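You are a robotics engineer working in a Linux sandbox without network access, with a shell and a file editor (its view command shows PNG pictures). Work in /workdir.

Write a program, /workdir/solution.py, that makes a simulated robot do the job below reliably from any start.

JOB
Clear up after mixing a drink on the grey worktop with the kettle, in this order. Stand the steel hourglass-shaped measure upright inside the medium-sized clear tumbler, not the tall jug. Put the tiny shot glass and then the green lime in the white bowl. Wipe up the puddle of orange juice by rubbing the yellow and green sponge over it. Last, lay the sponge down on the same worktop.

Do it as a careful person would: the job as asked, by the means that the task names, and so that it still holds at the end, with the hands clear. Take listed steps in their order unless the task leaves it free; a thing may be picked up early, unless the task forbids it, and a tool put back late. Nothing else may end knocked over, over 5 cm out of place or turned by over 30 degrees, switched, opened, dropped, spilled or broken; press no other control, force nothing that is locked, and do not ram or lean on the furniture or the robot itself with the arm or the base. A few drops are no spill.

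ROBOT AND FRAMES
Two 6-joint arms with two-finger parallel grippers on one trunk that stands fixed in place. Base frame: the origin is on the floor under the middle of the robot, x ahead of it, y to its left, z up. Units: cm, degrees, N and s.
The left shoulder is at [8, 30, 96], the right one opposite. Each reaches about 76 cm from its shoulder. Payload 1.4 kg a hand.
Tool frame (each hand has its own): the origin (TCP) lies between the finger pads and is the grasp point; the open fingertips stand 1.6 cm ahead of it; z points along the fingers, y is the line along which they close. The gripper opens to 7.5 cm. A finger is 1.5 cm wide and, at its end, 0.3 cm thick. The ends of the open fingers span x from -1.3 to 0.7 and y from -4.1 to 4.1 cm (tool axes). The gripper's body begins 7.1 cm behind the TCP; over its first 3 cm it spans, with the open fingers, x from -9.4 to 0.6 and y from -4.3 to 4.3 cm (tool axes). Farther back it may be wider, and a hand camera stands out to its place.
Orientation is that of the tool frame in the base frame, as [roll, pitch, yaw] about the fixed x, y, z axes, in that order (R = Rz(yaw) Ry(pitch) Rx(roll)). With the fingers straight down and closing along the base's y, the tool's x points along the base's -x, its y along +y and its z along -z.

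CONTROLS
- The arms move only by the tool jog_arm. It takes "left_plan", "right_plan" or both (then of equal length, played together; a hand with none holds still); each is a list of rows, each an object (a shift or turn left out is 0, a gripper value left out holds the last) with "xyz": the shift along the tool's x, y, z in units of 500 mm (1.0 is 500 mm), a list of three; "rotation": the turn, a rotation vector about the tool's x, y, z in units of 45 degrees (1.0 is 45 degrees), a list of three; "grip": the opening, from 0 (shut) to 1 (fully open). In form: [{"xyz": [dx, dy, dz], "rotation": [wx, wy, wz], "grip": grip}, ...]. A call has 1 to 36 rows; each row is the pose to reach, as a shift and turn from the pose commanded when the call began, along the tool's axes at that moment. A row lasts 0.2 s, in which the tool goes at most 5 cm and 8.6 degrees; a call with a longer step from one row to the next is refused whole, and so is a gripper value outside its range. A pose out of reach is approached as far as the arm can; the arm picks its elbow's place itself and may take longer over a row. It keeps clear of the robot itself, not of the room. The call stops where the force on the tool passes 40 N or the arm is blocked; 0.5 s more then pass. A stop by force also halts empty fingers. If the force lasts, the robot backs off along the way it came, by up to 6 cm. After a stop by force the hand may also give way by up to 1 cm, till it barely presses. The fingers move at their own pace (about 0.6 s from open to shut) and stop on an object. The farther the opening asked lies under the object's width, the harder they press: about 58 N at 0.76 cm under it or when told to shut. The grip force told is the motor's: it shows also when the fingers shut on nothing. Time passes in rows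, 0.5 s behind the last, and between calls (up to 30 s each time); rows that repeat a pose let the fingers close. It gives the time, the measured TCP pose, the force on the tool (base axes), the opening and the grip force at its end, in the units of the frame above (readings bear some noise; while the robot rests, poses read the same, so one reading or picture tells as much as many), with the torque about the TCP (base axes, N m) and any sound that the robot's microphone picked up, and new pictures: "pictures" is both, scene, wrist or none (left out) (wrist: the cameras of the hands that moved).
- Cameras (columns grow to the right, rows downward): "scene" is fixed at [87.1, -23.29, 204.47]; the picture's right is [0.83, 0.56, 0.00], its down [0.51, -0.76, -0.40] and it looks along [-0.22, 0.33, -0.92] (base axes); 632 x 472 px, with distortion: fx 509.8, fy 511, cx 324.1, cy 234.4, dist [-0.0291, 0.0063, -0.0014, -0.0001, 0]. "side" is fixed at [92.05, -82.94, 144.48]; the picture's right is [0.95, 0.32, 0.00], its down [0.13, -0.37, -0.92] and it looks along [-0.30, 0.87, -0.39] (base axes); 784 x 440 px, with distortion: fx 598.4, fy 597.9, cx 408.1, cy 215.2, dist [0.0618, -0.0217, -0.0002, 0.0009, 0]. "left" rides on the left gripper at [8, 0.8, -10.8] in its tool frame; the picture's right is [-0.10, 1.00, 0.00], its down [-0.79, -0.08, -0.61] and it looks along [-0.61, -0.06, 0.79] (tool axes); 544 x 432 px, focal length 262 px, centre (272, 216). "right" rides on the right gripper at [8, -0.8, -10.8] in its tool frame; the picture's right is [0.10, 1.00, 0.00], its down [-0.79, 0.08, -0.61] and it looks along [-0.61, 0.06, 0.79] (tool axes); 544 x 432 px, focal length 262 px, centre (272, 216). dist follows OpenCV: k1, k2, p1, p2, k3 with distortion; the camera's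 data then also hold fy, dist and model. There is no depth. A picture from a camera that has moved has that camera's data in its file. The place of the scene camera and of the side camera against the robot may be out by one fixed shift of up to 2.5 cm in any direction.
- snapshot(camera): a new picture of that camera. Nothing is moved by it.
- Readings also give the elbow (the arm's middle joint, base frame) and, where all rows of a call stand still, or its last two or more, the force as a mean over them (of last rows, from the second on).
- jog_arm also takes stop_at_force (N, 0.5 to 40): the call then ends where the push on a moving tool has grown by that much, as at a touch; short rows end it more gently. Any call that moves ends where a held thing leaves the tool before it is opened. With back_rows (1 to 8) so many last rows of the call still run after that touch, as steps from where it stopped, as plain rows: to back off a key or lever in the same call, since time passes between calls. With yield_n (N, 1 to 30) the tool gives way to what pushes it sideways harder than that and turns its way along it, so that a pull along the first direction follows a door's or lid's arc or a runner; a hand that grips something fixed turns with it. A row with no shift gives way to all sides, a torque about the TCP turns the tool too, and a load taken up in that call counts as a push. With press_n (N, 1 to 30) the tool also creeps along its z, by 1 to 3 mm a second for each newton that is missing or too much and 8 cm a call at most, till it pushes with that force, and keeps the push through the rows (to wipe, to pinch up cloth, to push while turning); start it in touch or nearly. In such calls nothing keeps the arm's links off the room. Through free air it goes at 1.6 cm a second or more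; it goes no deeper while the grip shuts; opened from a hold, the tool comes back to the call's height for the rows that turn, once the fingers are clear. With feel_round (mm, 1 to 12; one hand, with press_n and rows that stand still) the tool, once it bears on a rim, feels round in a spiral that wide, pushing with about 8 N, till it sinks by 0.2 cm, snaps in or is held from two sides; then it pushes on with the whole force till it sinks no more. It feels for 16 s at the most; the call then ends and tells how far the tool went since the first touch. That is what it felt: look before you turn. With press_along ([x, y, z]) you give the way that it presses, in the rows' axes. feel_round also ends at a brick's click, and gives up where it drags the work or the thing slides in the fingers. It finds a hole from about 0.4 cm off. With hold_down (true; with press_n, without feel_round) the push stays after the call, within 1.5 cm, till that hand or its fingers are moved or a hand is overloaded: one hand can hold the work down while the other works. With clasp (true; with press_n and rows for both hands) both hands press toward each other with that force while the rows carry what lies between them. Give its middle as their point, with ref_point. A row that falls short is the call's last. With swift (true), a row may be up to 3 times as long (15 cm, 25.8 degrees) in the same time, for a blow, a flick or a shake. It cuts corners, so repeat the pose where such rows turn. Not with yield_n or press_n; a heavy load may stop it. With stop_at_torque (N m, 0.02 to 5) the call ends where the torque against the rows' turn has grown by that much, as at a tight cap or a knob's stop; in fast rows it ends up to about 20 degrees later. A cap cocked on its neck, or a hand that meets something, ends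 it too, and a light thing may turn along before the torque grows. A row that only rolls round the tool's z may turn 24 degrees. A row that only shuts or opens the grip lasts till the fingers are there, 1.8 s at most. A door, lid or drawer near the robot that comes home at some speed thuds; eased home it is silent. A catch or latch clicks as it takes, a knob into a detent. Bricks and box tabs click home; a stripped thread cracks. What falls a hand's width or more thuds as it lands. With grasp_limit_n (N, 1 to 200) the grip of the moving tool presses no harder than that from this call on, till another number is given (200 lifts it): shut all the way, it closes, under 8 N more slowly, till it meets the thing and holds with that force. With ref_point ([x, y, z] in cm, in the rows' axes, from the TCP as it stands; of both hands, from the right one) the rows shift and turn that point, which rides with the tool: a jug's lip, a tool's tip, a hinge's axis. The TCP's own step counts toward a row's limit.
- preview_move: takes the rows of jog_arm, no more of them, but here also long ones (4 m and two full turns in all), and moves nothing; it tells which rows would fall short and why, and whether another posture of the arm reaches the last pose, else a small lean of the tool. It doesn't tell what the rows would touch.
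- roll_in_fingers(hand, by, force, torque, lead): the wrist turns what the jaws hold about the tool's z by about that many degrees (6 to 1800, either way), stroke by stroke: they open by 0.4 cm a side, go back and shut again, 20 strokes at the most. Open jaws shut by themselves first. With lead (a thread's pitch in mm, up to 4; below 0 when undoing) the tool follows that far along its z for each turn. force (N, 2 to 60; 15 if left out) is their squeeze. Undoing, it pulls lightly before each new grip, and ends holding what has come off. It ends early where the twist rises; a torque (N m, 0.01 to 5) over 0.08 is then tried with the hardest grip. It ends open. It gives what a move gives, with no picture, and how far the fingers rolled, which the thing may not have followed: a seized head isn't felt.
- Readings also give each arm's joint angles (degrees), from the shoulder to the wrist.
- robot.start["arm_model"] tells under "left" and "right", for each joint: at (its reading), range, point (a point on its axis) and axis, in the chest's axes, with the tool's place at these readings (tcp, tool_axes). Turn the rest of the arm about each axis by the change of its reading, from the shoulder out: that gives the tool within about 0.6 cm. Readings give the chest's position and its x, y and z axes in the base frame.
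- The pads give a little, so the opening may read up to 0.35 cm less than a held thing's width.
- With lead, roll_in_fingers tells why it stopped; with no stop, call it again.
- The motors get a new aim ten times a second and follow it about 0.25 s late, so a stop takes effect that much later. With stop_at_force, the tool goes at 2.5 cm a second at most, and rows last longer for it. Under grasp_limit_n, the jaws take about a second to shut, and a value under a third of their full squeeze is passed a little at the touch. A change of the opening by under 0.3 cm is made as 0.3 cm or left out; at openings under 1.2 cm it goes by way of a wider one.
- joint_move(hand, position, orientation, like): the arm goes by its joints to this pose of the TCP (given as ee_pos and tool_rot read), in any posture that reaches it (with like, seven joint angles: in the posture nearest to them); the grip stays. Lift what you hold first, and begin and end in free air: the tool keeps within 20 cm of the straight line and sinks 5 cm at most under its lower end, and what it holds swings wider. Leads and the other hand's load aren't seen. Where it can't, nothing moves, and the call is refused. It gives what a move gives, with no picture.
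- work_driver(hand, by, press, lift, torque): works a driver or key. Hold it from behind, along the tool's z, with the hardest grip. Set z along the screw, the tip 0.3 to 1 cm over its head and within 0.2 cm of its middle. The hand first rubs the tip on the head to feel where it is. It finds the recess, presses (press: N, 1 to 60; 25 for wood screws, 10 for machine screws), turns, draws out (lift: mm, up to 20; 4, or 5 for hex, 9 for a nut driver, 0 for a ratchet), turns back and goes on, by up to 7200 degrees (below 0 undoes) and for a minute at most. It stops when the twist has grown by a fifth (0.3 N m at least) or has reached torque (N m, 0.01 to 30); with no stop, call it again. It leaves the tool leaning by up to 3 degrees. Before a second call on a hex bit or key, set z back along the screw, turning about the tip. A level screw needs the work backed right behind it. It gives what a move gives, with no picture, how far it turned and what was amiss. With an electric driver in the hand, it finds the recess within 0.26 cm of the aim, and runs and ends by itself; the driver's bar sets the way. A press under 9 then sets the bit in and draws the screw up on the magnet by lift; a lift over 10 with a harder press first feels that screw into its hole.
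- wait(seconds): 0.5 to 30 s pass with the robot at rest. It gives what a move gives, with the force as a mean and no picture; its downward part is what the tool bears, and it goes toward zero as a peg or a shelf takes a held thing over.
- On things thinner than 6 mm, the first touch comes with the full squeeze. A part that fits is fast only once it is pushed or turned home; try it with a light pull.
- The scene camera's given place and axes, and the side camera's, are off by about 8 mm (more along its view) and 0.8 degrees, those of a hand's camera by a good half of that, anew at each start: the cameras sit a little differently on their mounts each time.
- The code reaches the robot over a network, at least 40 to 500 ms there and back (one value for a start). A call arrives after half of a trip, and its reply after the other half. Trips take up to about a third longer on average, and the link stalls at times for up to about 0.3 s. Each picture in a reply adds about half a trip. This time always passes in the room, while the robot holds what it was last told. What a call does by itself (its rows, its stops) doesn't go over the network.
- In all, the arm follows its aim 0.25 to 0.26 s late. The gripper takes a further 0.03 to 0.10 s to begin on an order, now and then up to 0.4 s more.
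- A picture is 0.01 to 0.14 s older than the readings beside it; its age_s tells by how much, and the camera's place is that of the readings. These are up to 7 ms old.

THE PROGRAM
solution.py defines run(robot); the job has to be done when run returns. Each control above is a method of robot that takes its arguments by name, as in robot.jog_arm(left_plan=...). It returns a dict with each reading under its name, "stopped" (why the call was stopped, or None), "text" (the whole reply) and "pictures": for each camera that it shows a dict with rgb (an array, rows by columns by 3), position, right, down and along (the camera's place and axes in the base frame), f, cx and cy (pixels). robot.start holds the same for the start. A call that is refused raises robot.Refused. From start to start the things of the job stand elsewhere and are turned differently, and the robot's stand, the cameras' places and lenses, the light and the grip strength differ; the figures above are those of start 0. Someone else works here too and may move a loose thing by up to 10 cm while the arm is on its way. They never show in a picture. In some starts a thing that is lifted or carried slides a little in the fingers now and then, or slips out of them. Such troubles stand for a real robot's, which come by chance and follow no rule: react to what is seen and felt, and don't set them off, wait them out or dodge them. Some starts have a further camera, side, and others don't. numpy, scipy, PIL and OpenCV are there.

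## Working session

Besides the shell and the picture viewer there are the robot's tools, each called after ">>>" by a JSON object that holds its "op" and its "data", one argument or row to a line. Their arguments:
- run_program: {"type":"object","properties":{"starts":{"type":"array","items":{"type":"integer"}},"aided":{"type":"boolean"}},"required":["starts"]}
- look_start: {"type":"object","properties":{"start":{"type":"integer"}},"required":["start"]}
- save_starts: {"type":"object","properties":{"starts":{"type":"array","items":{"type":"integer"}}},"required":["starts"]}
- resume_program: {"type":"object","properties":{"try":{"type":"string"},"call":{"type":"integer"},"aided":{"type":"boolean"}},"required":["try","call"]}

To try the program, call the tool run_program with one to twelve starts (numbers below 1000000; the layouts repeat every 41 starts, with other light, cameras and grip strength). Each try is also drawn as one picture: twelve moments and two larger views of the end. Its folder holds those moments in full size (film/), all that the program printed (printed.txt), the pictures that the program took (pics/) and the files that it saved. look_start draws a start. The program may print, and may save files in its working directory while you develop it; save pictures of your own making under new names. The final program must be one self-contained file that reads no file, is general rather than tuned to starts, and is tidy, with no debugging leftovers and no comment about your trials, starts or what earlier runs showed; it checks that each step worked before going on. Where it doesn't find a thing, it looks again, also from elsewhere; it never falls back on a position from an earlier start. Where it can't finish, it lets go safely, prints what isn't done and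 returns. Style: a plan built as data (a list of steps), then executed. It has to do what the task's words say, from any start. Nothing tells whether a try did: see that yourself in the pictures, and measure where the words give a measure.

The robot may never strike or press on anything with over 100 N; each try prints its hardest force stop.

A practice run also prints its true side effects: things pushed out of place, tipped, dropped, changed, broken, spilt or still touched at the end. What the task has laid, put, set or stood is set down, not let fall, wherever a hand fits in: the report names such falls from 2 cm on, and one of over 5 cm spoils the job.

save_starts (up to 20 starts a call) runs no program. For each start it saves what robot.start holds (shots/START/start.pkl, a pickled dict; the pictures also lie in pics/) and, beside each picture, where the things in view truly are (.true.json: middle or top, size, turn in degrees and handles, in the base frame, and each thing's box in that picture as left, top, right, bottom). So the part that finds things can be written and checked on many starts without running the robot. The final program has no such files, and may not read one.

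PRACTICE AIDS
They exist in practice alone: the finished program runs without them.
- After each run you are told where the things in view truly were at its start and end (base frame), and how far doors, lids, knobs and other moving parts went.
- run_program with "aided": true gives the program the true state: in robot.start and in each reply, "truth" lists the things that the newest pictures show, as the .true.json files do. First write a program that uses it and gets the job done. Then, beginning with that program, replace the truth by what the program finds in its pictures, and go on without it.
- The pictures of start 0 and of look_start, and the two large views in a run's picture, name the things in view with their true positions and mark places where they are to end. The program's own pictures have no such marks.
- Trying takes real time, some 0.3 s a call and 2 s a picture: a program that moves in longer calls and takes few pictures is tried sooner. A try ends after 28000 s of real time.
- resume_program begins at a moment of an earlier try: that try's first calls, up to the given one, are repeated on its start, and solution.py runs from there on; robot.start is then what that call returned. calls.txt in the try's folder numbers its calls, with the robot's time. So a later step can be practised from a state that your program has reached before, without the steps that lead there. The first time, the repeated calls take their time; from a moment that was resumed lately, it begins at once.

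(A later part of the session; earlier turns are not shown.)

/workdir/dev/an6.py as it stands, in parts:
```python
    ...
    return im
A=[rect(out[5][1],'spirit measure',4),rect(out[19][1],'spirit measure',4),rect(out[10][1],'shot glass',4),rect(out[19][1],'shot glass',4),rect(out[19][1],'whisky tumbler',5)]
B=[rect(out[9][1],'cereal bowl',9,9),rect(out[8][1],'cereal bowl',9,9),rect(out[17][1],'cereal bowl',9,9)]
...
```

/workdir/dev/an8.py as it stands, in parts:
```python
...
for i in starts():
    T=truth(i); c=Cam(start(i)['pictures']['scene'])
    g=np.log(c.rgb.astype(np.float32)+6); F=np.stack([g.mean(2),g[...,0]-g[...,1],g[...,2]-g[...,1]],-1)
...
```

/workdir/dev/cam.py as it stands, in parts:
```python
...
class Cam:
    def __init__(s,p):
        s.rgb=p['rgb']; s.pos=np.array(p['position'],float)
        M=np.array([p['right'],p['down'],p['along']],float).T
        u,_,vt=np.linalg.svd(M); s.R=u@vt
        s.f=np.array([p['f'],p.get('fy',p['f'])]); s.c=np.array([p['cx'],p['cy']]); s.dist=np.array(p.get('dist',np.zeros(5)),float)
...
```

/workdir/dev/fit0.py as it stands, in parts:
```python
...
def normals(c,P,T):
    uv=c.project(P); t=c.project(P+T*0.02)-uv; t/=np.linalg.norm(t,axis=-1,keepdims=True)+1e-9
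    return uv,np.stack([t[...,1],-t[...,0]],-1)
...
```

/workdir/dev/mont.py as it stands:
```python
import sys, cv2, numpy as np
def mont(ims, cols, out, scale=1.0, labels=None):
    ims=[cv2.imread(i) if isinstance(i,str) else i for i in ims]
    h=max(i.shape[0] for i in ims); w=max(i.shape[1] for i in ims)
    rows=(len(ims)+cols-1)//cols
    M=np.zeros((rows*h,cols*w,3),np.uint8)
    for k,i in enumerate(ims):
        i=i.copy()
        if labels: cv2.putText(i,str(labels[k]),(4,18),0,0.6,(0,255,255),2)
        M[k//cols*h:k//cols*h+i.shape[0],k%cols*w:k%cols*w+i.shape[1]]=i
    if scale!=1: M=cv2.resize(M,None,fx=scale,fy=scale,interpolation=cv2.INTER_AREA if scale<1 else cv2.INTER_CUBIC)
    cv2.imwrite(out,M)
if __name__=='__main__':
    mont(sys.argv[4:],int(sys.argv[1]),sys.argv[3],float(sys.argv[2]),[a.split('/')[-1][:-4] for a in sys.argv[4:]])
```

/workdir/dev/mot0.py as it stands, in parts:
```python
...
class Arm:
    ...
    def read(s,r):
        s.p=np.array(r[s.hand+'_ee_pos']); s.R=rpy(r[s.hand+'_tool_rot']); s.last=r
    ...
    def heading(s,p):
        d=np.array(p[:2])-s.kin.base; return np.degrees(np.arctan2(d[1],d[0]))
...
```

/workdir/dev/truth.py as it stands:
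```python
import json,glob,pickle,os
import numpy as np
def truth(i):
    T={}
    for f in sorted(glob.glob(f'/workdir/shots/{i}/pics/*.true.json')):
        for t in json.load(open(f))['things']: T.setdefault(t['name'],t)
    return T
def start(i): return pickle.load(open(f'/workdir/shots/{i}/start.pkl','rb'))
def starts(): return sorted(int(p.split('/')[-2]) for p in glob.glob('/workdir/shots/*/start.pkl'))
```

```bash
cd /workdir; mkdir -p src; cat > src/a_base.py <<'E'
"""Clear up after mixing a drink.

The overhead camera finds the things. One filter fuses their outlines in the overhead and hand
pictures, and so learns the places of the things, the errors of the camera mounts and the errors of
the joint readings together. Every grasp and every set-down is chosen among many hand attitudes by
reach and clearance, aimed with a close look, and checked afterwards. Units: cm, degrees, N.
"""
import copy
from dataclasses import dataclass

import cv2
import numpy as np
from scipy.spatial.transform import Rotation

# ------------------------------------------------------------------------------------------ shapes

TOP = 91.0                                   # height of the worktop
WORKTOP = (59.6, 74.9)                       # its depth, and its width from the wall to the sink
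PROFILES = {                                 # round things: (height, radius) from foot to rim
    "measure": [(0, 1.85), (3.7, 0.8), (8.8, 2.1)],
    "tumbler": [(0, 3.55), (8.8, 3.95)],
    "shot glass": [(0, 1.75), (6.0, 2.35)],
    "bowl": [(0, 3.4), (0.7, 3.5), (2, 5.3), (3, 6.15), (4, 6.8), (5, 7.15), (6.8, 7.45)],
    "mug": [(0, 3.9), (9.5, 3.95)],
    "kettle": [(0, 8.95), (2.3, 8.95), (2.4, 7.9), (21.3, 5.9)],
}
HOLLOWS = {                                  # inner walls, from the floor to the rim
    "tumbler": [(1.5, 3.35), (8.8, 3.7)],
    "bowl": [(1.1, 3.1), (2, 4.6), (3, 5.6), (4, 6.35), (5, 6.8), (6.8, 7.1)],
}
LIME = np.array([2.85, 2.37, 2.37])          # half axes
SPONGE = np.array([4.5, 3.0, 1.6])           # half sizes
GAP = 7.5                                    # the gripper's full opening
FINGER_EDGE = np.array([                     # a finger's outline in the hand camera; y from its pad
    [0.95, 1.84, -4.79], [0.69, 0.70, -1.30], [0.59, 0.27, 1.55], [0.51, 0, 1.50],
    [-0.55, 0.03, 1.51], [-1.62, 0.01, 0.27], [-2.96, 0.09, -1.24]])
HANDS = ("left", "right")
UP = np.array([0.0, 0.0, 1.0])


class Trouble(Exception):
    """Something is not as the step expected; the step may be tried anew."""


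def unit(v):
    v = np.asarray(v, float)
    return v / (np.linalg.norm(v, axis=-1, keepdims=True) + 1e-12)


def turn(vector):
    """Rotation matrix of a rotation vector."""
    return Rotation.from_rotvec(vector, degrees=True).as_matrix()


def turn_of(matrix):
    """Rotation vector of a rotation matrix."""
    return Rotation.from_matrix(matrix).as_rotvec(degrees=True)


def attitude(heading, lean, roll=0.0):
    """Tool axes with the fingers leaning from straight down toward a heading."""
    angles = np.stack(np.broadcast_arrays(heading, 180.0 - np.asarray(lean), roll), -1)
    return Rotation.from_euler("ZYZ", angles, degrees=True).as_matrix()


def compass(angle):
    a = np.radians(angle)
    return np.stack([np.cos(a), np.sin(a), np.zeros_like(a)], -1)


def bearing(v):
    return np.degrees(np.arctan2(v[..., 1], v[..., 0]))


def round_angles(count):
    return np.linspace(0, 360, count, endpoint=False)


def grid(*axes):
    return np.stack(np.meshgrid(*axes, indexing="ij"), -1).reshape(-1, len(axes))


def tool_pose(reply, hand):
    axes = Rotation.from_euler("xyz", reply[hand + "_tool_rot"], degrees=True).as_matrix()
    return np.array(reply[hand + "_ee_pos"], float), axes


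# -------------------------------------------------------------------------------------- kinematics

class Kinematics:
    """One arm: a turret, three parallel hinges, a sideways wrist hinge and a roll."""

    def __init__(self, start, hand):
        model, used = start["arm_model"][hand], [0, 1, 3, 4, 5, 6]
        chest = np.array(start["chest position"])
        self.points = points = np.array(model["point"])[used] + chest
        self.axes = axes = unit(np.array(model["axis"])[used])
        self.at = np.array(model["at"])[used]
        self.range = np.array(model["range"])[used]
        self.tcp = np.array(model["tcp"]) + chest
        self.tool = Rotation.from_matrix(np.array(model["tool_axes"]).T).as_matrix()
        self.side = -np.sign(axes[0, 2])
        self.foot = points[0] * [1, 1, 0] + points[1, 2] * UP
        self.offset = np.linalg.norm(points[1] - self.foot)
        wrist = points[5] + axes[5] * ((points[4] - points[5]) @ axes[5])
        links = np.diff([points[1], points[2], points[3], wrist], axis=0)
        self.upper, self.fore, self.palm = np.linalg.norm(links, axis=1)
        self.wrist = self.tool.T @ (wrist - self.tcp)
        self.bend = self.at[2] - np.degrees(np.arccos(unit(links[0]) @ unit(links[1])))

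    def forward(self, joints):
        axes, shift = np.eye(3), np.zeros(3)
        for rotation, point in zip(turn(self.axes * (joints - self.at)[:, None]), self.points):
            shift = shift + axes @ (point - rotation @ point)
            axes = axes @ rotation
        return axes @ self.tcp + shift, axes @ self.tool

    def inverse(self, place, axes):
        """Joint angles, and the reach (cm) that is left over. Takes arrays of poses too."""
        wrist = place + axes @ self.wrist - self.foot
        swing = bearing(wrist)
        out, across, fingers = compass(swing), compass(swing + 90), axes[..., :, 2]
        pitch = np.arctan2((fingers * out).sum(-1), fingers[..., 2]) % (2 * np.pi)
        r = (wrist * out).sum(-1) - self.offset - self.palm * np.sin(pitch)
        h = wrist[..., 2] - self.palm * np.cos(pitch)
        span = np.hypot(r, h)
        cosine = (span ** 2 - self.upper ** 2 - self.fore ** 2) / (2 * self.upper * self.fore)
        elbow = np.arccos(np.clip(cosine, -1, 1))
        shoulder = np.arctan2(r, h) - np.arctan2(self.fore * np.sin(elbow),
                                                 self.upper + self.fore * np.cos(elbow))
        elbow = elbow + np.radians(self.bend)
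        sideways = np.pi / 2 + self.side * np.arcsin(np.clip((fingers * across).sum(-1), -1, 1))
        level = out * np.cos(pitch)[..., None] - UP * np.sin(pitch)[..., None]
        roll = -self.side * np.arctan2((np.cross(level, axes[..., :, 0]) * fingers).sum(-1),
                                       (level * axes[..., :, 0]).sum(-1))
        joints = np.stack([np.radians(-self.side * swing), shoulder, elbow,
                           pitch - shoulder - elbow, sideways, roll], -1)
        return np.degrees(joints), self.upper + self.fore - span

    def spare(self, place, axes):
        """Room left to the limits of reach and of the joints (3 degrees count as 1 cm)."""
        joints, reach = self.inverse(place, axes)
        limits = np.minimum(joints - self.range[:, 0], self.range[:, 1] - joints).min(-1)
        return np.minimum(reach, limits / 3)

    def skeleton(self, joints):
        """Shoulder, elbow, end of the forearm and wrist."""
        out = compass(-self.side * joints[..., 0])
        pitches = np.radians(np.cumsum(joints[..., 1:4], -1) - [0, self.bend, 0])
        points = [self.foot + self.offset * out]
        for k, length in enumerate((self.upper, self.fore, self.palm)):
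            pitch = pitches[..., k, None]
            points.append(points[-1] + length * (out * np.sin(pitch) + UP * np.cos(pitch)))
        return np.stack(points, -2)


E
cat > src/b_pictures.py <<'E'
# ---------------------------------------------------------------------------------------- pictures

class Lens:
    """A camera's place, axes and optics."""

    def __init__(self, picture):
        self.place = np.array(picture["position"], float)
        axes = np.array([picture["right"], picture["down"], picture["along"]], float).T
        self.axes = Rotation.from_matrix(axes).as_matrix()
        self.focal = np.array([picture["f"], picture.get("fy", picture["f"])])
        self.centre = np.array([picture["cx"], picture["cy"]]) - 0.5
        self.dist = np.array(picture.get("dist", np.zeros(5)), float)

    def at(self, place, axes):
        lens = copy.copy(self)
        lens.place, lens.axes = place, axes
        return lens

    def depth(self, points):
        return (points - self.place) @ self.axes[:, 2]

    def project(self, points):
        local = (points - self.place) @ self.axes
        flat = np.clip(local[..., :2] / np.maximum(local[..., 2:], 0.1), -3, 3)
        if self.dist.any():
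            k1, k2, p1, p2, k3 = self.dist
            x, y = flat[..., 0], flat[..., 1]
            r2 = x * x + y * y
            gain = 1 + r2 * (k1 + r2 * (k2 + r2 * k3))
            flat = np.stack([x * gain + 2 * p1 * x * y + p2 * (r2 + 2 * x * x),
                             y * gain + p1 * (r2 + 2 * y * y) + 2 * p2 * x * y], -1)
        return flat * self.focal + self.centre


def sample(image, pixels):
    """Interpolated image values at an array of pixels."""
    flat = np.asarray(pixels, np.float32).reshape(-1, 2)
    rows = np.pad(flat, ((0, -len(flat) % 512), (0, 0))).reshape(-1, 512, 2)
    values = cv2.remap(image, rows, None, cv2.INTER_LINEAR, borderMode=cv2.BORDER_REPLICATE)
    return values.reshape((-1,) + image.shape[2:])[:len(flat)].reshape(pixels.shape[:-1] + image.shape[2:])


def blur(image, sigma):
    return cv2.GaussianBlur(image, (0, 0), sigma)


class View:
    """One picture with the readings beside it, and its brightness and colour maps."""

    def __init__(self, reply, camera):
        picture = reply["pictures"][camera]
        self.camera, self.reply, self.lens = camera, reply, Lens(picture)
        self.log = np.log(np.asarray(picture["rgb"], np.float32) + 6)
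        self.size = np.array(self.log.shape[1::-1])
        self.maps, self.slopes = {}, {}

    def balance(self, pixels):
        """Express brightness and colours against the grey found at these pixels."""
        pixels = pixels[self.shows(pixels)]
        red, green, blue = np.moveaxis(self.log, -1, 0)
        raw = np.stack([self.log.mean(-1), red - green, blue - green], -1)
        grey = np.median(sample(raw, pixels) if len(pixels) > 30 else raw[::8, ::8].reshape(-1, 3), 0)
        light, red, blue = np.moveaxis(raw - grey, -1, 0)
        lit = np.clip(light + 2.0, 0, 0.6) / 0.6
        self.maps = {
            "light": np.ascontiguousarray(light),
            "lime": lit * np.clip(-blue / 1.1 - 3 * np.maximum(red, 0) - 2 * np.maximum(0.5 * blue - red, 0), 0, 1),
            "green": lit * np.clip((0.16 * blue - red) / 0.5, 0, 1),
            "orange": lit * np.clip((red + 0.3 * blue) / 0.14, 0, 1) * np.clip(-blue / 0.1, 0, 1),
            "cream": lit * np.clip(-blue / 0.14, 0, 1) * np.clip((blue + 0.55) / 0.2, 0, 1),
        }
        self.slopes = {}

    def shows(self, pixels, margin=3):
        return ((pixels > margin) & (pixels < self.size - 1 - margin)).all(-1)

    def slope(self, name):
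        """Gradient of a map; for 'glass', the structure tensor of the brightness."""
        if name not in self.slopes:
            image = blur(self.maps["light"], 0.6) if name == "glass" else blur(self.maps[name], 0.9)
            gx, gy = cv2.Sobel(image, -1, 1, 0) / 8, cv2.Sobel(image, -1, 0, 1) / 8
            self.slopes[name] = (blur(np.dstack([gx * gx - gy * gy, 2 * gx * gy, gx * gx + gy * gy]), 1.0)
                                 if name == "glass" else np.dstack([gx, gy]))
        return self.slopes[name]

    def edge(self, kind, pixels, normals):
        """Strength (1 is a fair edge) of an edge of this kind, across these outward normals."""
        nx, ny = normals[..., 0], normals[..., 1]
        if kind == "glass":
            tensor = sample(self.slope("glass"), pixels)
            across = tensor[..., 0] * (nx * nx - ny * ny) + tensor[..., 1] * 2 * nx * ny
            return (np.sqrt(np.maximum(tensor[..., 2] + across, 0) / 2)
                    - np.sqrt(np.maximum(tensor[..., 2] - across, 0) / 2)) / 0.012
        name, scale = {"bright": ("light", -0.03), "dark": ("light", 0.04)}.get(kind, (kind, -0.08))
        slope = sample(self.slope(name), pixels)
        return (slope[..., 0] * nx + slope[..., 1] * ny) / scale


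# ------------------------------------------------------------------------------------------ things

@dataclass
class Thing:
    """A thing with its foot's middle at `foot`, and its own axes."""
    name: str
    foot: np.ndarray
    axes: np.ndarray
    border: np.ndarray = None                # a puddle's shape

    def world(self, points):
        return self.foot + np.asarray(points, float) @ self.axes.T

    def own(self, points):
        return (points - self.foot) @ self.axes

    @property
    def yaw(self):
        return bearing(self.axes[:, 0])

    @property
    def height(self):
        if self.name in PROFILES:
            return PROFILES[self.name][-1][0]
        return {"lime": 2 * LIME[2], "sponge": 2 * SPONGE[2]}.get(self.name, 0.0)

    def hulls(self):
        """Convex point sets that make up the thing's body."""
        spokes = compass(round_angles(16))
        if self.name == "lime":
            return [self.world(np.vstack([(spokes * np.cos(a) + UP * np.sin(a)) * LIME + UP * LIME[2]
                                          for a in np.radians([-75, -35, 0, 35, 75])]))]
        if self.name == "sponge":
            return [self.world(grid([-1, 1], [-1, 1], [0, 2]) * SPONGE)]
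        rings = [self.world(spokes * r + UP * z) for z, r in PROFILES.get(self.name, [])]
        hulls = [np.vstack(pair) for pair in zip(rings, rings[1:])]
        if self.name == "kettle":
            hulls.append(self.world(grid([6, 14], [-1.3, 1.3], [5, 20])))
        if self.name == "mug":
            hulls.append(self.world(grid([3.5, 7.7], [-0.8, 0.8], [2, 8.5])))
        return hulls

    def outline(self, eye):
        """Edges seen from `eye`, as (kind, points, tangents, outward directions)."""
        eye = self.own(eye)
        if self.name == "worktop":
            along = np.linspace(0, 1, 24)[:, None]
            depth, width = WORKTOP
            edges = [("bright", [depth, -22, 0] - along * [0, width - 22, 0], [0, 1, 0], [1, 0, 0])]
            if eye[2] > 60:
                edges.append(("bright", along * [0.6 * depth, 0, 0], [1, 0, 0], [0, 1, 0]))
        elif self.name == "puddle":
            tangents = unit(np.roll(self.border, -1, 0) - np.roll(self.border, 1, 0))
            edges = [("orange", self.border, tangents, np.cross(tangents, UP))]
        elif self.name == "sponge":
            edges = [("green", *sponge_border())]
        elif self.name == "lime":
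            edges = [("lime", *lime_border(eye))]
        else:
            edges = round_edges(self.name, eye)
        return [(kind, self.world(points), np.broadcast_to(tangents, points.shape) @ self.axes.T,
                 np.broadcast_to(out, points.shape) @ self.axes.T)
                for kind, points, tangents, out in edges if len(points)]


def sponge_border():
    points, out = [], []
    for normal, count in (([1, 0, 0], 7), ([-1, 0, 0], 7), ([0, 1, 0], 10), ([0, -1, 0], 10)):
        along = np.cross(UP, normal) * (SPONGE - 0.8)
        points.append(normal * SPONGE + UP * 2 * SPONGE[2] + np.linspace(-1, 1, count)[:, None] * along)
        out.append(np.tile(normal, (count, 1)))
    return np.vstack(points), np.cross(UP, np.vstack(out)), np.vstack(out)


def lime_border(eye):
    sight = (eye - UP * LIME[2]) / LIME
    near = 1 / np.linalg.norm(sight)
    u = unit(np.cross(sight, [1, 0.3, 0]) + np.cross(sight, UP) * 3)
    out = compass(round_angles(32)) @ np.array([u, np.cross(unit(sight), u), 0 * u])
    points = unit(sight) * near + out * np.sqrt(max(1 - near ** 2, 0))
    return points * LIME + UP * LIME[2], np.cross(unit(sight), out) * LIME, out * LIME


def round_edges(name, eye):
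    profile = np.array(PROFILES[name])
    height, radius = profile[-1]
    steep = eye[2] - height > 1.5 * np.hypot(*eye[:2])
    spokes = compass(round_angles(48 if radius > 3 else 32))
    kind = {"measure": "dark", "bowl": "bright", "shot glass": "dark" if steep else "glass"}.get(name, "glass")
    radius -= 0.1 * (name == "tumbler")
    edges = [(kind, spokes * radius + UP * height, np.cross(UP, spokes), spokes)]
    if not steep and name != "bowl":
        z = np.linspace(0.6, height - 0.4, 12)
        r = np.interp(z, *profile.T)
        flare = (np.interp(z + 0.05, *profile.T) - r) / 0.05
        cosine = (r + flare * (eye[2] - z)) / np.hypot(*eye[:2])
        z, r, flare, cosine = (v[abs(cosine) < 0.95, None] for v in (z, r, flare, cosine))
        for side in (-1, 1):
            out = compass(bearing(eye) + side * np.degrees(np.arccos(cosine[:, 0])))
            edges.append(("glass", out * r + UP * z, out * flare + UP, out))
    return edges


def finger_outline(gap):
    """The fingers' edges in the tool frame, in the form of Thing.outline."""
    edges = []
    for side in (-1, 1):
        corners = (FINGER_EDGE + [0, gap / 2, 0]) * [1, side, 1]
        points = np.vstack([a + (b - a) * (np.arange(n)[:, None] + 0.5) / n
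                            for a, b, n in zip(corners, corners[1:], (6, 6, 2, 5, 4, 5))])
        tangents = np.repeat(unit(np.diff(corners, axis=0)), (6, 6, 2, 5, 4, 5), axis=0)
        edges.append(("dark", points, tangents, points - [-0.3, side * (gap / 2 + 0.15), -3.0]))
    return edges


def hand_hulls(gap):
    """Convex point sets that make up the hand, in the tool frame."""
    hulls = [grid([-9.4, 0.9], [-5, 5], [-10, -6])]
    for side in (-1, 1):
        for part in (FINGER_EDGE[1:], np.vstack([FINGER_EDGE[[0, 1, 6]], [[1, 2.6, -7], [-8.7, 0, -6]]])):
            hulls.append((part + [0, gap / 2, 0]) * [1, side, 1])
    return hulls


E
cat > src/c_overhead.py <<'E'
# ------------------------------------------------------------------------- finding things from above

class Overhead:
    """A picture redrawn as a plan of the worktop, and the finders that work on such plans."""

    STEP = 0.25
    MARGIN = 3.0

    def __init__(self, view, lens, worktop):
        self.view, self.lens, self.worktop = view, lens, worktop
        self.xs = np.arange(-self.MARGIN, WORKTOP[0], self.STEP)
        self.ys = np.arange(-WORKTOP[1] - self.MARGIN, 0, self.STEP)
        self.cells = worktop.world(grid(self.xs, self.ys, [0])).reshape(len(self.xs), len(self.ys), 3)

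    def plan(self, name, height):
        return sample(self.view.maps[name], self.lens.project(self.cells + UP * height))

    def circles(self, name, height, radii, count=24):
        """For each direction in turn, plans of the values that lie at these radii from each cell."""
        fine = self.STEP / 2
        pad = int(max(radii) / fine) + 2
        xs, ys = (v[0] + fine * np.arange(-pad, 2 * len(v) + pad) for v in (self.xs, self.ys))
        pixels = self.lens.project(self.worktop.world(grid(xs[::4], ys[::4], [height])))
        pixels = pixels.reshape(len(xs[::4]), len(ys[::4]), 2).astype(np.float32)
        pixels = cv2.warpAffine(pixels, np.eye(2, 3) * 4, (len(ys), len(xs)), borderMode=cv2.BORDER_REPLICATE)
        plan = cv2.remap(self.view.maps[name], pixels, None, cv2.INTER_CUBIC, borderMode=cv2.BORDER_REPLICATE)
        for spoke in compass(round_angles(count)):
            shifts = pad + np.round(np.outer(radii, spoke[:2]) / fine).astype(int)
            yield [plan[i:i + 2 * len(self.xs):2, j:j + 2 * len(self.ys):2] for i, j in shifts]

    def ring_scores(self, name, base=0.0):
        """How well each cell does as the middle of a round thing whose foot stands `base` high."""
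        height = base + PROFILES[name][-1][0]

        def mean(values):
            total = count = 0
            for count, value in enumerate(values, 1):
                total = total + np.clip(value, -1, 1)
            return total / count

        if name == "tumbler":
            return mean((np.minimum(a, c) - b) / 0.06 for a, b, c in self.circles("light", height, (3.3, 3.85, 4.4)))
        if name == "shot glass":
            return mean((np.minimum(a, d) - np.minimum(b, c)) / 0.15
                        for a, b, c, d in self.circles("light", height, (1.2, 1.95, 2.15, 2.85)))
        if name == "measure":
            step = mean((b - a) / 0.4 for a, b in self.circles("light", height, (1.65, 2.6)))
            dark = mean((-0.45 - np.minimum(a, b)) / 0.4 for a, b in self.circles("light", height, (0.9, 1.5)))
            return 0.65 * step + 0.35 * dark
        if name == "bowl":
            return mean(np.minimum(b - c, a + 0.15) / 0.15 for a, b, c in self.circles("light", height, (5, 7.1, 7.9)))
        if name == "mug":
            return mean(np.minimum(a, 0.75) * 1.33 - 0.5 * b
                        for a, b in self.circles("cream", height, (3.65, 4.7)))
        base_ring = mean((b - a) / 0.3 for a, b in self.circles("light", 2.3, (8.2, 9.7)))
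        body = mean((-0.6 - a) / 0.3 for a, in self.circles("light", 2.3, (7.5,)))
        lid = mean((-0.3 - a) / 0.3 for a, in self.circles("light", height, (4.8,)))
        return (2 * base_ring + body + lid) / 4

    def best_ring(self, name, taken=(), base=0.0, within=None):
        """The likeliest foot of a round thing, and its score. `taken`: (place, radius) to keep out of."""
        scores = self.ring_scores(name, base)
        own = self.worktop.own(self.cells)
        scores[(own[..., 0] < 0) | (own[..., 1] < -WORKTOP[1] - 1) | (own[..., 1] > -2)] = -1
        for place, radius in taken:
            scores[np.linalg.norm((self.cells - place)[..., :2], axis=-1) < radius] = -1
        if within:
            scores[np.linalg.norm((self.cells - within[0])[..., :2], axis=-1) > within[1]] = -1
        scores = blur(scores, 0.6)
        best = np.unravel_index(scores.argmax(), scores.shape)
        return self.cells[best] + UP * base, float(scores[best])

    def handle_yaw(self, name, foot):
        """The direction in which the mug's or the kettle's handle stands out."""
        yaws = round_angles(72)
        radii, height = ((5.5, 6.5), 7.5) if name == "mug" else ((10.5, 12), 18.0)
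        pixels = self.lens.project(foot + UP * height + compass(yaws)[:, None] * np.array(radii)[:, None])
        if name == "mug":
            values = sample(self.view.maps["cream"], pixels).mean(1)
        else:
            values = np.clip(-sample(self.view.maps["light"], pixels), 0, 1).mean(1)
        return yaws[(values - np.maximum(np.roll(values, 4), np.roll(values, -4))).argmax()]

    def blobs(self, colour, height, level=0.5):
        """Patches of a colour, largest first, as (area, cells, border)."""
        mask = (blur(self.plan(colour, height), 0.7) > level).astype(np.uint8)
        found = []
        for contour in cv2.findContours(mask, cv2.RETR_EXTERNAL, cv2.CHAIN_APPROX_NONE)[0]:
            filled = cv2.drawContours(np.zeros_like(mask), [contour], 0, 1, -1) > 0
            found.append((filled.sum() * self.STEP ** 2, self.cells[filled],
                          self.cells[contour[:, 0, 1], contour[:, 0, 0]]))
        return sorted(found, key=lambda blob: -blob[0])

    def find_blob(self, name, base=0.0):
        """The foot and the long direction of the lime or the sponge, or None."""
        colour, height, low, high = {"lime": ("lime", LIME[2], 12, 32), "sponge": ("green", 2 * SPONGE[2], 30, 70)}[name]
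        for area, cells, _ in self.blobs(colour, base + height):
            if low < area < high:
                long = np.linalg.eigh(np.cov(cells[:, :2].T))[1][:, 1]
                return cells.mean(0) + UP * base, bearing(long)
        return None

    def find_puddle(self):
        """The middle of the puddle and its border (anticlockwise, about the middle), or None."""
        for area, cells, border in self.blobs("orange", 0.0)[:1]:
            if area > 5:
                middle = cells.mean(0)
                border = sum(np.roll(border - middle, k, 0) for k in (-1, 0, 1)) / 3
                if np.cross(border, np.roll(border, -1, 0))[:, 2].sum() < 0:
                    border = border[::-1]
                out = np.cross(unit(np.roll(border, -2, 0) - np.roll(border, 2, 0)), UP)
                return middle, (border + out * self.STEP / 2)[::2]
        return None


def find_worktop(view, lens):
    """The worktop's front corner at the wall and its turn, from its front, back and side edges."""
    depth, width = WORKTOP

    def strength(points, out):
        pixels = lens.project(points)
        edge = view.edge("bright", pixels, unit(lens.project(points + out) - pixels))
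        return (edge / (1 + abs(edge)) * view.shows(pixels)).mean(-1)

    best = (-np.inf,)
    fronts, sides = np.arange(22, 65, 0.25), np.arange(20, 85, 0.25)
    for yaw in np.arange(-8, 8.1, 0.5):
        axes = turn(UP * yaw)
        lines = grid(fronts, np.linspace(-15, 30, 30), [TOP]).reshape(len(fronts), -1, 3) @ axes.T
        x = strength(lines, -axes[:, 0]) + strength(lines + depth * axes[:, 0], axes[:, 0])
        front = fronts[x.argmax()]
        lines = grid(sides, front + np.linspace(2, 0.6 * depth, 24), [TOP])[:, [1, 0, 2]]
        y = strength(lines.reshape(len(sides), -1, 3) @ axes.T, axes[:, 1])
        y += 0.3 * (sides - sides[0]) / np.ptp(sides)
        if x.max() + y.max() > best[0]:
            best = (x.max() + y.max(), axes @ [front, sides[y.argmax()], TOP], yaw)
    return best[1:]


E
cat > dev/lib.py <<'E'
import os; os.environ['OMP_NUM_THREADS']='1'; os.environ['OPENBLAS_NUM_THREADS']='1'; os.environ.setdefault('MALLOC_TRIM_THRESHOLD_','2000000000')
import glob, sys, time
sys.path.insert(0,'/workdir/dev')
from truth import *
from mont import mont
for _f in sorted(glob.glob('/workdir/src/[a-y]_*.py')): exec(compile(open(_f).read(),_f,'exec'))
cv2.setNumThreads(1)
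np.set_printoptions(precision=2,suppress=True,linewidth=200)
NAMES={'measure':'spirit measure','tumbler':'whisky tumbler','shot glass':'shot glass','bowl':'cereal bowl','lime':'lime','sponge':'sponge','mug':'mug'}
E
cat > dev/t_scene.py <<'E'
from lib import *
for i in starts():
    r=start(i); T=truth(i); v=View(r,'scene'); L=v.lens; t0=time.time()
    v.balance(L.project(grid(np.arange(50,80,1.),np.arange(-25,25,1.),[TOP])))
    c,yaw=find_worktop(v,L); W=Thing('worktop',c,turn(UP*yaw)); O=Overhead(v,L,W)
    F={}; S={}; taken=[]
    for n,rad in (('kettle',10),('bowl',8.5),('mug',5),('tumbler',5),('shot glass',3.5),('measure',3)):
        F[n],S[n]=O.best_ring(n,taken); taken.append((F[n],rad))
    for n in ('lime','sponge'):
        b=O.find_blob(n)
        if b: F[n]=b[0]
    pu=O.find_puddle()
    off=F['bowl'][:2]-T['cereal bowl']['centre'][:2]
    m=np.array(T['mug']['centre'][:2])
    tr={n:np.array(T[k]['centre'][:2]) for n,k in NAMES.items() if k in T}; tr['mug']=m+[1.79,.65]; tr['kettle']=m+[23,-2.2]
    F['top']=c; tr['top']=m+[-12,12.55]
    print(f'{i:2d}',off.round(1),yaw,' '.join(f"{n[:3]} {np.linalg.norm(F[n][:2]-off-tr[n]):.1f}" +(f"/{S[n]:.2f}" if n in S else '') if n in F and n in tr else n[:3]+(f' ?/{S[n]:.2f}' if n in S else ' NONE') for n in ('top','kettle','mug','bowl','tumbler','shot glass','measure','lime','sponge')),O.handle_yaw('mug',F['mug']),O.handle_yaw('kettle',F['kettle']),pu and len(pu[1]),f'{time.time()-t0:.1f}s')
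E
cd dev; export MALLOC_TRIM_THRESHOLD_=2000000000 MALLOC_MMAP_THRESHOLD_=2000000000; python3 t_scene.py
```

```text
 0 [-0.5  0.4] 0.5 top 1.9 ket 4.1/0.76 mug 54.6/0.72 bow 0.0/0.73 tum 0.6/0.71 sho 0.7/0.97 mea 0.8/0.98 lim 0.4 spo 0.3 145.0 310.0 37 0.9s
 1 [-3.1 -1.4] 1.5 top 3.0 ket 1.3/0.88 mug 53.0/0.76 bow 0.0/0.56 tum 0.6/0.61 sho 0.6/0.90 mea 11.9/0.95 lim 0.8 spo 0.2 180.0 225.0 46 1.4s
 2 [-1.  -0.4] 1.0 top 2.7 ket 1.5/0.83 mug 1.5/0.76 bow 0.0/0.71 tum 0.9/0.60 sho 0.9/0.87 mea 8.7/0.85 lim 0.7 spo 0.6 200.0 270.0 37 1.6s
 3 [-0.9  0.3] 1.0 top 2.6 ket 6.6/0.69 mug 1.0/0.75 bow 0.0/0.89 tum 0.6/0.68 sho 0.7/0.92 mea 0.7/0.87 lim 0.5 spo 1.0 205.0 240.0 38 1.0s
 4 [-0.4 -1.1] -0.5 top 1.6 ket 12.1/0.78 mug 1.7/0.72 bow 0.0/0.89 tum 0.8/0.62 sho 0.8/0.88 mea 30.0/0.79 lim 0.9 spo 0.5 205.0 20.0 42 0.8s
 5 [-0.4 -0.8] 0.5 top 1.5 ket 0.6/0.79 mug 0.6/0.69 bow 0.0/0.90 tum ?/0.62 sho 0.3/0.95 mea 16.6/0.84 lim 0.0 spo 0.2 200.0 325.0 36 1.1s
 6 [-0.1  0.8] -0.5 top 2.1 ket 1.3/0.71 mug 0.7/0.78 bow 0.0/0.85 tum 0.6/0.52 sho 0.6/0.92 mea 4.3/0.86 lim 0.4 spo 0.2 205.0 270.0 37 1.9s
 7 [-1.2 -1.4] 0.5 top 2.2 ket 1.1/0.73 mug 0.6/0.78 bow 0.0/0.94 tum 0.6/0.65 sho 0.5/0.94 mea 0.4/0.98 lim 0.4 spo 0.2 230.0 295.0 37 0.9s
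 8 [ 0.6 -3.5] -0.5 top 1.2 ket 1.3/0.85 mug 46.1/0.76 bow 0.0/0.86 tum ?/0.66 sho 0.9/0.96 mea 26.0/0.89 lim 0.3 spo 0.3 95.0 210.0 36 0.9s
 9 [ 0.5 -1.4] 0.0 top 2.2 ket 1.9/0.79 mug 2.0/0.75 bow 0.0/0.77 tum 0.9/0.69 sho 0.7/0.95 mea 30.1/0.84 lim 0.9 spo 0.4 205.0 205.0 37 1.5s
10 [1.  0.8] -1.0 top 3.4 ket 12.3/0.71 mug 1.8/0.79 bow 0.0/0.87 tum 1.4/0.50 sho 0.9/0.92 mea 1.3/0.92 lim 1.2 spo 0.5 210.0 310.0 38 1.2s
11 [-0.5  0.8] 0.0 top 1.4 ket 11.5/0.82 mug 0.7/0.70 bow 0.0/0.94 tum 0.2/0.64 sho 0.4/0.94 mea 0.3/0.96 lim 0.1 spo 0.2 225.0 65.0 37 0.9s
12 [1.2 1.4] 0.5 top 1.4 ket 10.8/0.81 mug 1.3/0.73 bow 0.0/0.94 tum 0.2/0.59 sho 0.1/0.91 mea 0.3/0.87 lim 0.2 spo 1.9 35.0 170.0 36 0.9s
13 [0.8 1.2] 0.5 top 2.5 ket 13.3/0.82 mug 1.2/0.73 bow 0.0/0.83 tum 1.0/0.46 sho 0.5/0.92 mea 1.1/0.97 lim 0.6 spo 0.4 195.0 330.0 38 1.2s
14 [-0.9 -1.1] -0.5 top 1.0 ket 11.2/0.82 mug 1.6/0.70 bow 0.0/0.88 tum 0.7/0.58 sho 0.5/0.97 mea 0.8/0.90 lim 0.5 spo 0.3 195.0 20.0 37 1.1s
15 [-2.   0.8] 1.0 top 3.2 ket 10.1/0.77 mug 1.1/0.77 bow 0.0/0.93 tum 0.7/0.65 sho 0.7/0.94 mea 0.8/0.98 lim 0.6 spo 0.1 210.0 45.0 38 1.0s
16 [ 0.1 -0.4] 1.0 top 2.3 ket 2.5/0.80 mug 1.6/0.70 bow 0.0/0.98 tum ?/0.68 sho 0.6/0.95 mea 0.6/0.95 lim 0.3 spo 0.3 205.0 50.0 37 0.9s
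17 [-2.2  0.1] -0.5 top 1.3 ket 11.0/0.73 mug 0.8/0.74 bow 0.0/0.91 tum 0.6/0.65 sho 0.6/0.93 mea 24.2/0.81 lim 0.2 spo 0.2 200.0 165.0 38 0.9s
18 [-0.2 -4.3] -0.5 top 2.3 ket 2.7/0.68 mug 1.7/0.71 bow 0.0/0.52 tum 0.4/0.47 sho 0.3/0.76 mea 1.2/0.85 lim 0.7 spo 1.0 195.0 275.0 38 1.0s
19 [-1.9 -1.4] -0.5 top 1.9 ket 5.8/0.79 mug 2.2/0.76 bow 0.0/0.52 tum ?/0.61 sho 1.3/0.90 mea 51.4/0.87 lim 1.0 spo 0.7 195.0 250.0 36 1.3s
20 [-0.4  0.3] -1.0 top 1.0 ket 7.3/0.77 mug 1.0/0.72 bow 0.0/0.97 tum 0.3/0.71 sho 0.2/0.88 mea 28.2/0.78 lim 0.3 spo 0.2 215.0 245.0 37 0.9s
22 [-0.1  0.3] 0.0 top 1.6 ket 14.0/0.79 mug 3.4/0.70 bow 0.0/0.95 tum 0.7/0.55 sho 0.1/0.91 mea 0.3/0.88 lim 0.3 spo 0.1 190.0 55.0 38 0.9s
23 [-0.6 -1.7] -0.5 top 1.6 ket 4.9/0.74 mug 1.0/0.73 bow 0.0/0.92 tum 0.7/0.64 sho 0.6/0.98 mea 0.6/0.90 lim 0.4 spo 0.6 210.0 300.0 37 1.0s
24 [ 0.8 -1.3] 1.0 top 2.3 ket 10.0/0.79 mug 0.5/0.80 bow 0.0/0.93 tum 0.7/0.58 sho 0.6/0.94 mea 0.3/0.90 lim 0.3 spo 0.2 210.0 305.0 38 0.9s
25 [-1.  -1.9] -0.5 top 0.9 ket 11.8/0.79 mug 60.4/0.73 bow 0.0/0.74 tum 0.2/0.59 sho 0.3/0.92 mea 0.0/0.94 lim 0.2 spo 0.6 185.0 190.0 37 1.5s
26 [ 1.1 -1.8] 0.0 top 1.9 ket 12.6/0.81 mug 61.0/0.78 bow 0.0/0.78 tum 0.7/0.62 sho 0.7/0.99 mea 11.8/0.92 lim 0.7 spo 0.5 315.0 15.0 37 1.0s
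27 [-0.7  0.6] 0.0 top 1.8 ket 10.6/0.75 mug 1.1/0.74 bow 0.0/0.97 tum 0.5/0.66 sho 0.4/0.88 mea 0.7/0.96 lim 0.3 spo 0.2 210.0 55.0 37 1.0s
28 [ 0.6 -1.7] 0.5 top 2.4 ket 1.3/0.73 mug 1.4/0.77 bow 0.0/0.89 tum ?/0.62 sho 0.7/0.95 mea 1.0/0.98 lim 0.6 spo 0.1 205.0 320.0 37 1.1s
29 [-1.3 -0.4] -0.5 top 1.9 ket 4.9/0.77 mug 0.8/0.72 bow 0.0/0.63 tum 0.8/0.54 sho 0.6/0.89 mea 0.7/0.88 lim 0.9 spo 0.6 215.0 300.0 38 1.0s
30 [-2.4 -0.8] -1.0 top 1.5 ket 11.5/0.74 mug 52.7/0.70 bow 0.0/0.47 tum ?/0.61 sho 0.4/0.93 mea 0.6/0.99 lim 0.3 spo 0.2 110.0 90.0 37 1.0s
31 [ 1.5 -1. ] -0.5 top 1.4 ket 11.3/0.71 mug 1.1/0.75 bow 0.0/0.92 tum ?/0.64 sho 0.7/0.91 mea 0.6/0.96 lim 0.5 spo 0.4 205.0 25.0 37 0.9s
32 [ 0.1 -2. ] -1.5 top 1.2 ket 1.0/0.91 mug 53.0/0.74 bow 0.0/0.85 tum 0.5/0.66 sho 0.5/0.87 mea 18.2/0.96 lim 0.2 spo 1.7 250.0 215.0 36 0.9s
33 [-0.7 -0. ] 0.0 top 1.4 ket 10.6/0.76 mug 1.0/0.77 bow 0.0/0.96 tum 0.6/0.61 sho 0.4/0.94 mea 0.6/0.87 lim 0.4 spo 0.3 210.0 300.0 37 1.0s
34 [-0.7 -2. ] -0.5 top 2.6 ket 12.5/0.80 mug 58.4/0.72 bow 0.0/0.71 tum ?/0.57 sho 0.7/0.98 mea 1.1/0.91 lim 0.8 spo 0.2 170.0 15.0 38 0.9s
35 [0.4 1.1] 1.5 top 3.1 ket 1.3/0.76 mug 1.3/0.77 bow 0.0/0.87 tum 0.7/0.69 sho 0.8/0.92 mea 44.9/0.94 lim 0.7 spo 0.6 200.0 265.0 37 0.9s
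36 [0.8 1.1] 1.0 top 3.0 ket 13.0/0.80 mug 1.2/0.67 bow 0.0/0.63 tum 0.9/0.58 sho 0.7/0.90 mea 1.1/0.86 lim 0.6 spo 0.3 205.0 185.0 37 0.9s
37 [ 0.4 -0.2] -0.5 top 1.3 ket 0.9/0.77 mug 0.6/0.74 bow 0.0/0.90 tum ?/0.69 sho 0.3/0.95 mea 0.1/0.83 lim 0.0 spo 0.3 205.0 215.0 36 1.0s
38 [ 1.7 -0.4] -0.5 top 2.7 ket 13.6/0.78 mug 1.5/0.68 bow 0.0/0.90 tum 1.0/0.61 sho 0.5/0.89 mea 0.9/0.95 lim 0.9 spo 0.3 210.0 305.0 38 1.1s
39 [ 1.4 -0.3] 1.0 top 2.2 ket 12.3/0.77 mug 50.3/0.74 bow 0.0/0.72 tum 0.7/0.65 sho 0.7/0.87 mea 4.9/0.89 lim 0.4 spo 0.3 235.0 5.0 37 1.0s
```

```bash
cd /workdir/dev; cat > t2.py <<'E'
from lib import *
ims=[]
for i in (0,1,2,4,8,9,13,17,19,20,26,35):
    r=start(i); T=truth(i); v=View(r,'scene'); L=v.lens
    v.balance(L.project(grid(np.arange(50,80,1.),np.arange(-25,25,1.),[TOP])))
    c,yaw=find_worktop(v,L); W=Thing('worktop',c,turn(UP*yaw)); O=Overhead(v,L,W)
    P=W.world(grid(np.arange(-8,52,.15),np.arange(-42,4,.15),[2.3])).reshape(400,-1,3)
    im=cv2.remap(r['pictures']['scene']['rgb'][...,::-1].copy(),L.project(P).astype(np.float32),None,cv2.INTER_CUBIC)
    ims.append((255*(im/255.)**.7).astype(np.uint8)[::-1,::-1].copy())
mont(ims,6,'../v/m1.png',1,(0,1,2,4,8,9,13,17,19,20,26,35))
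E
python3 t2.py
```

```text
(no output)
```

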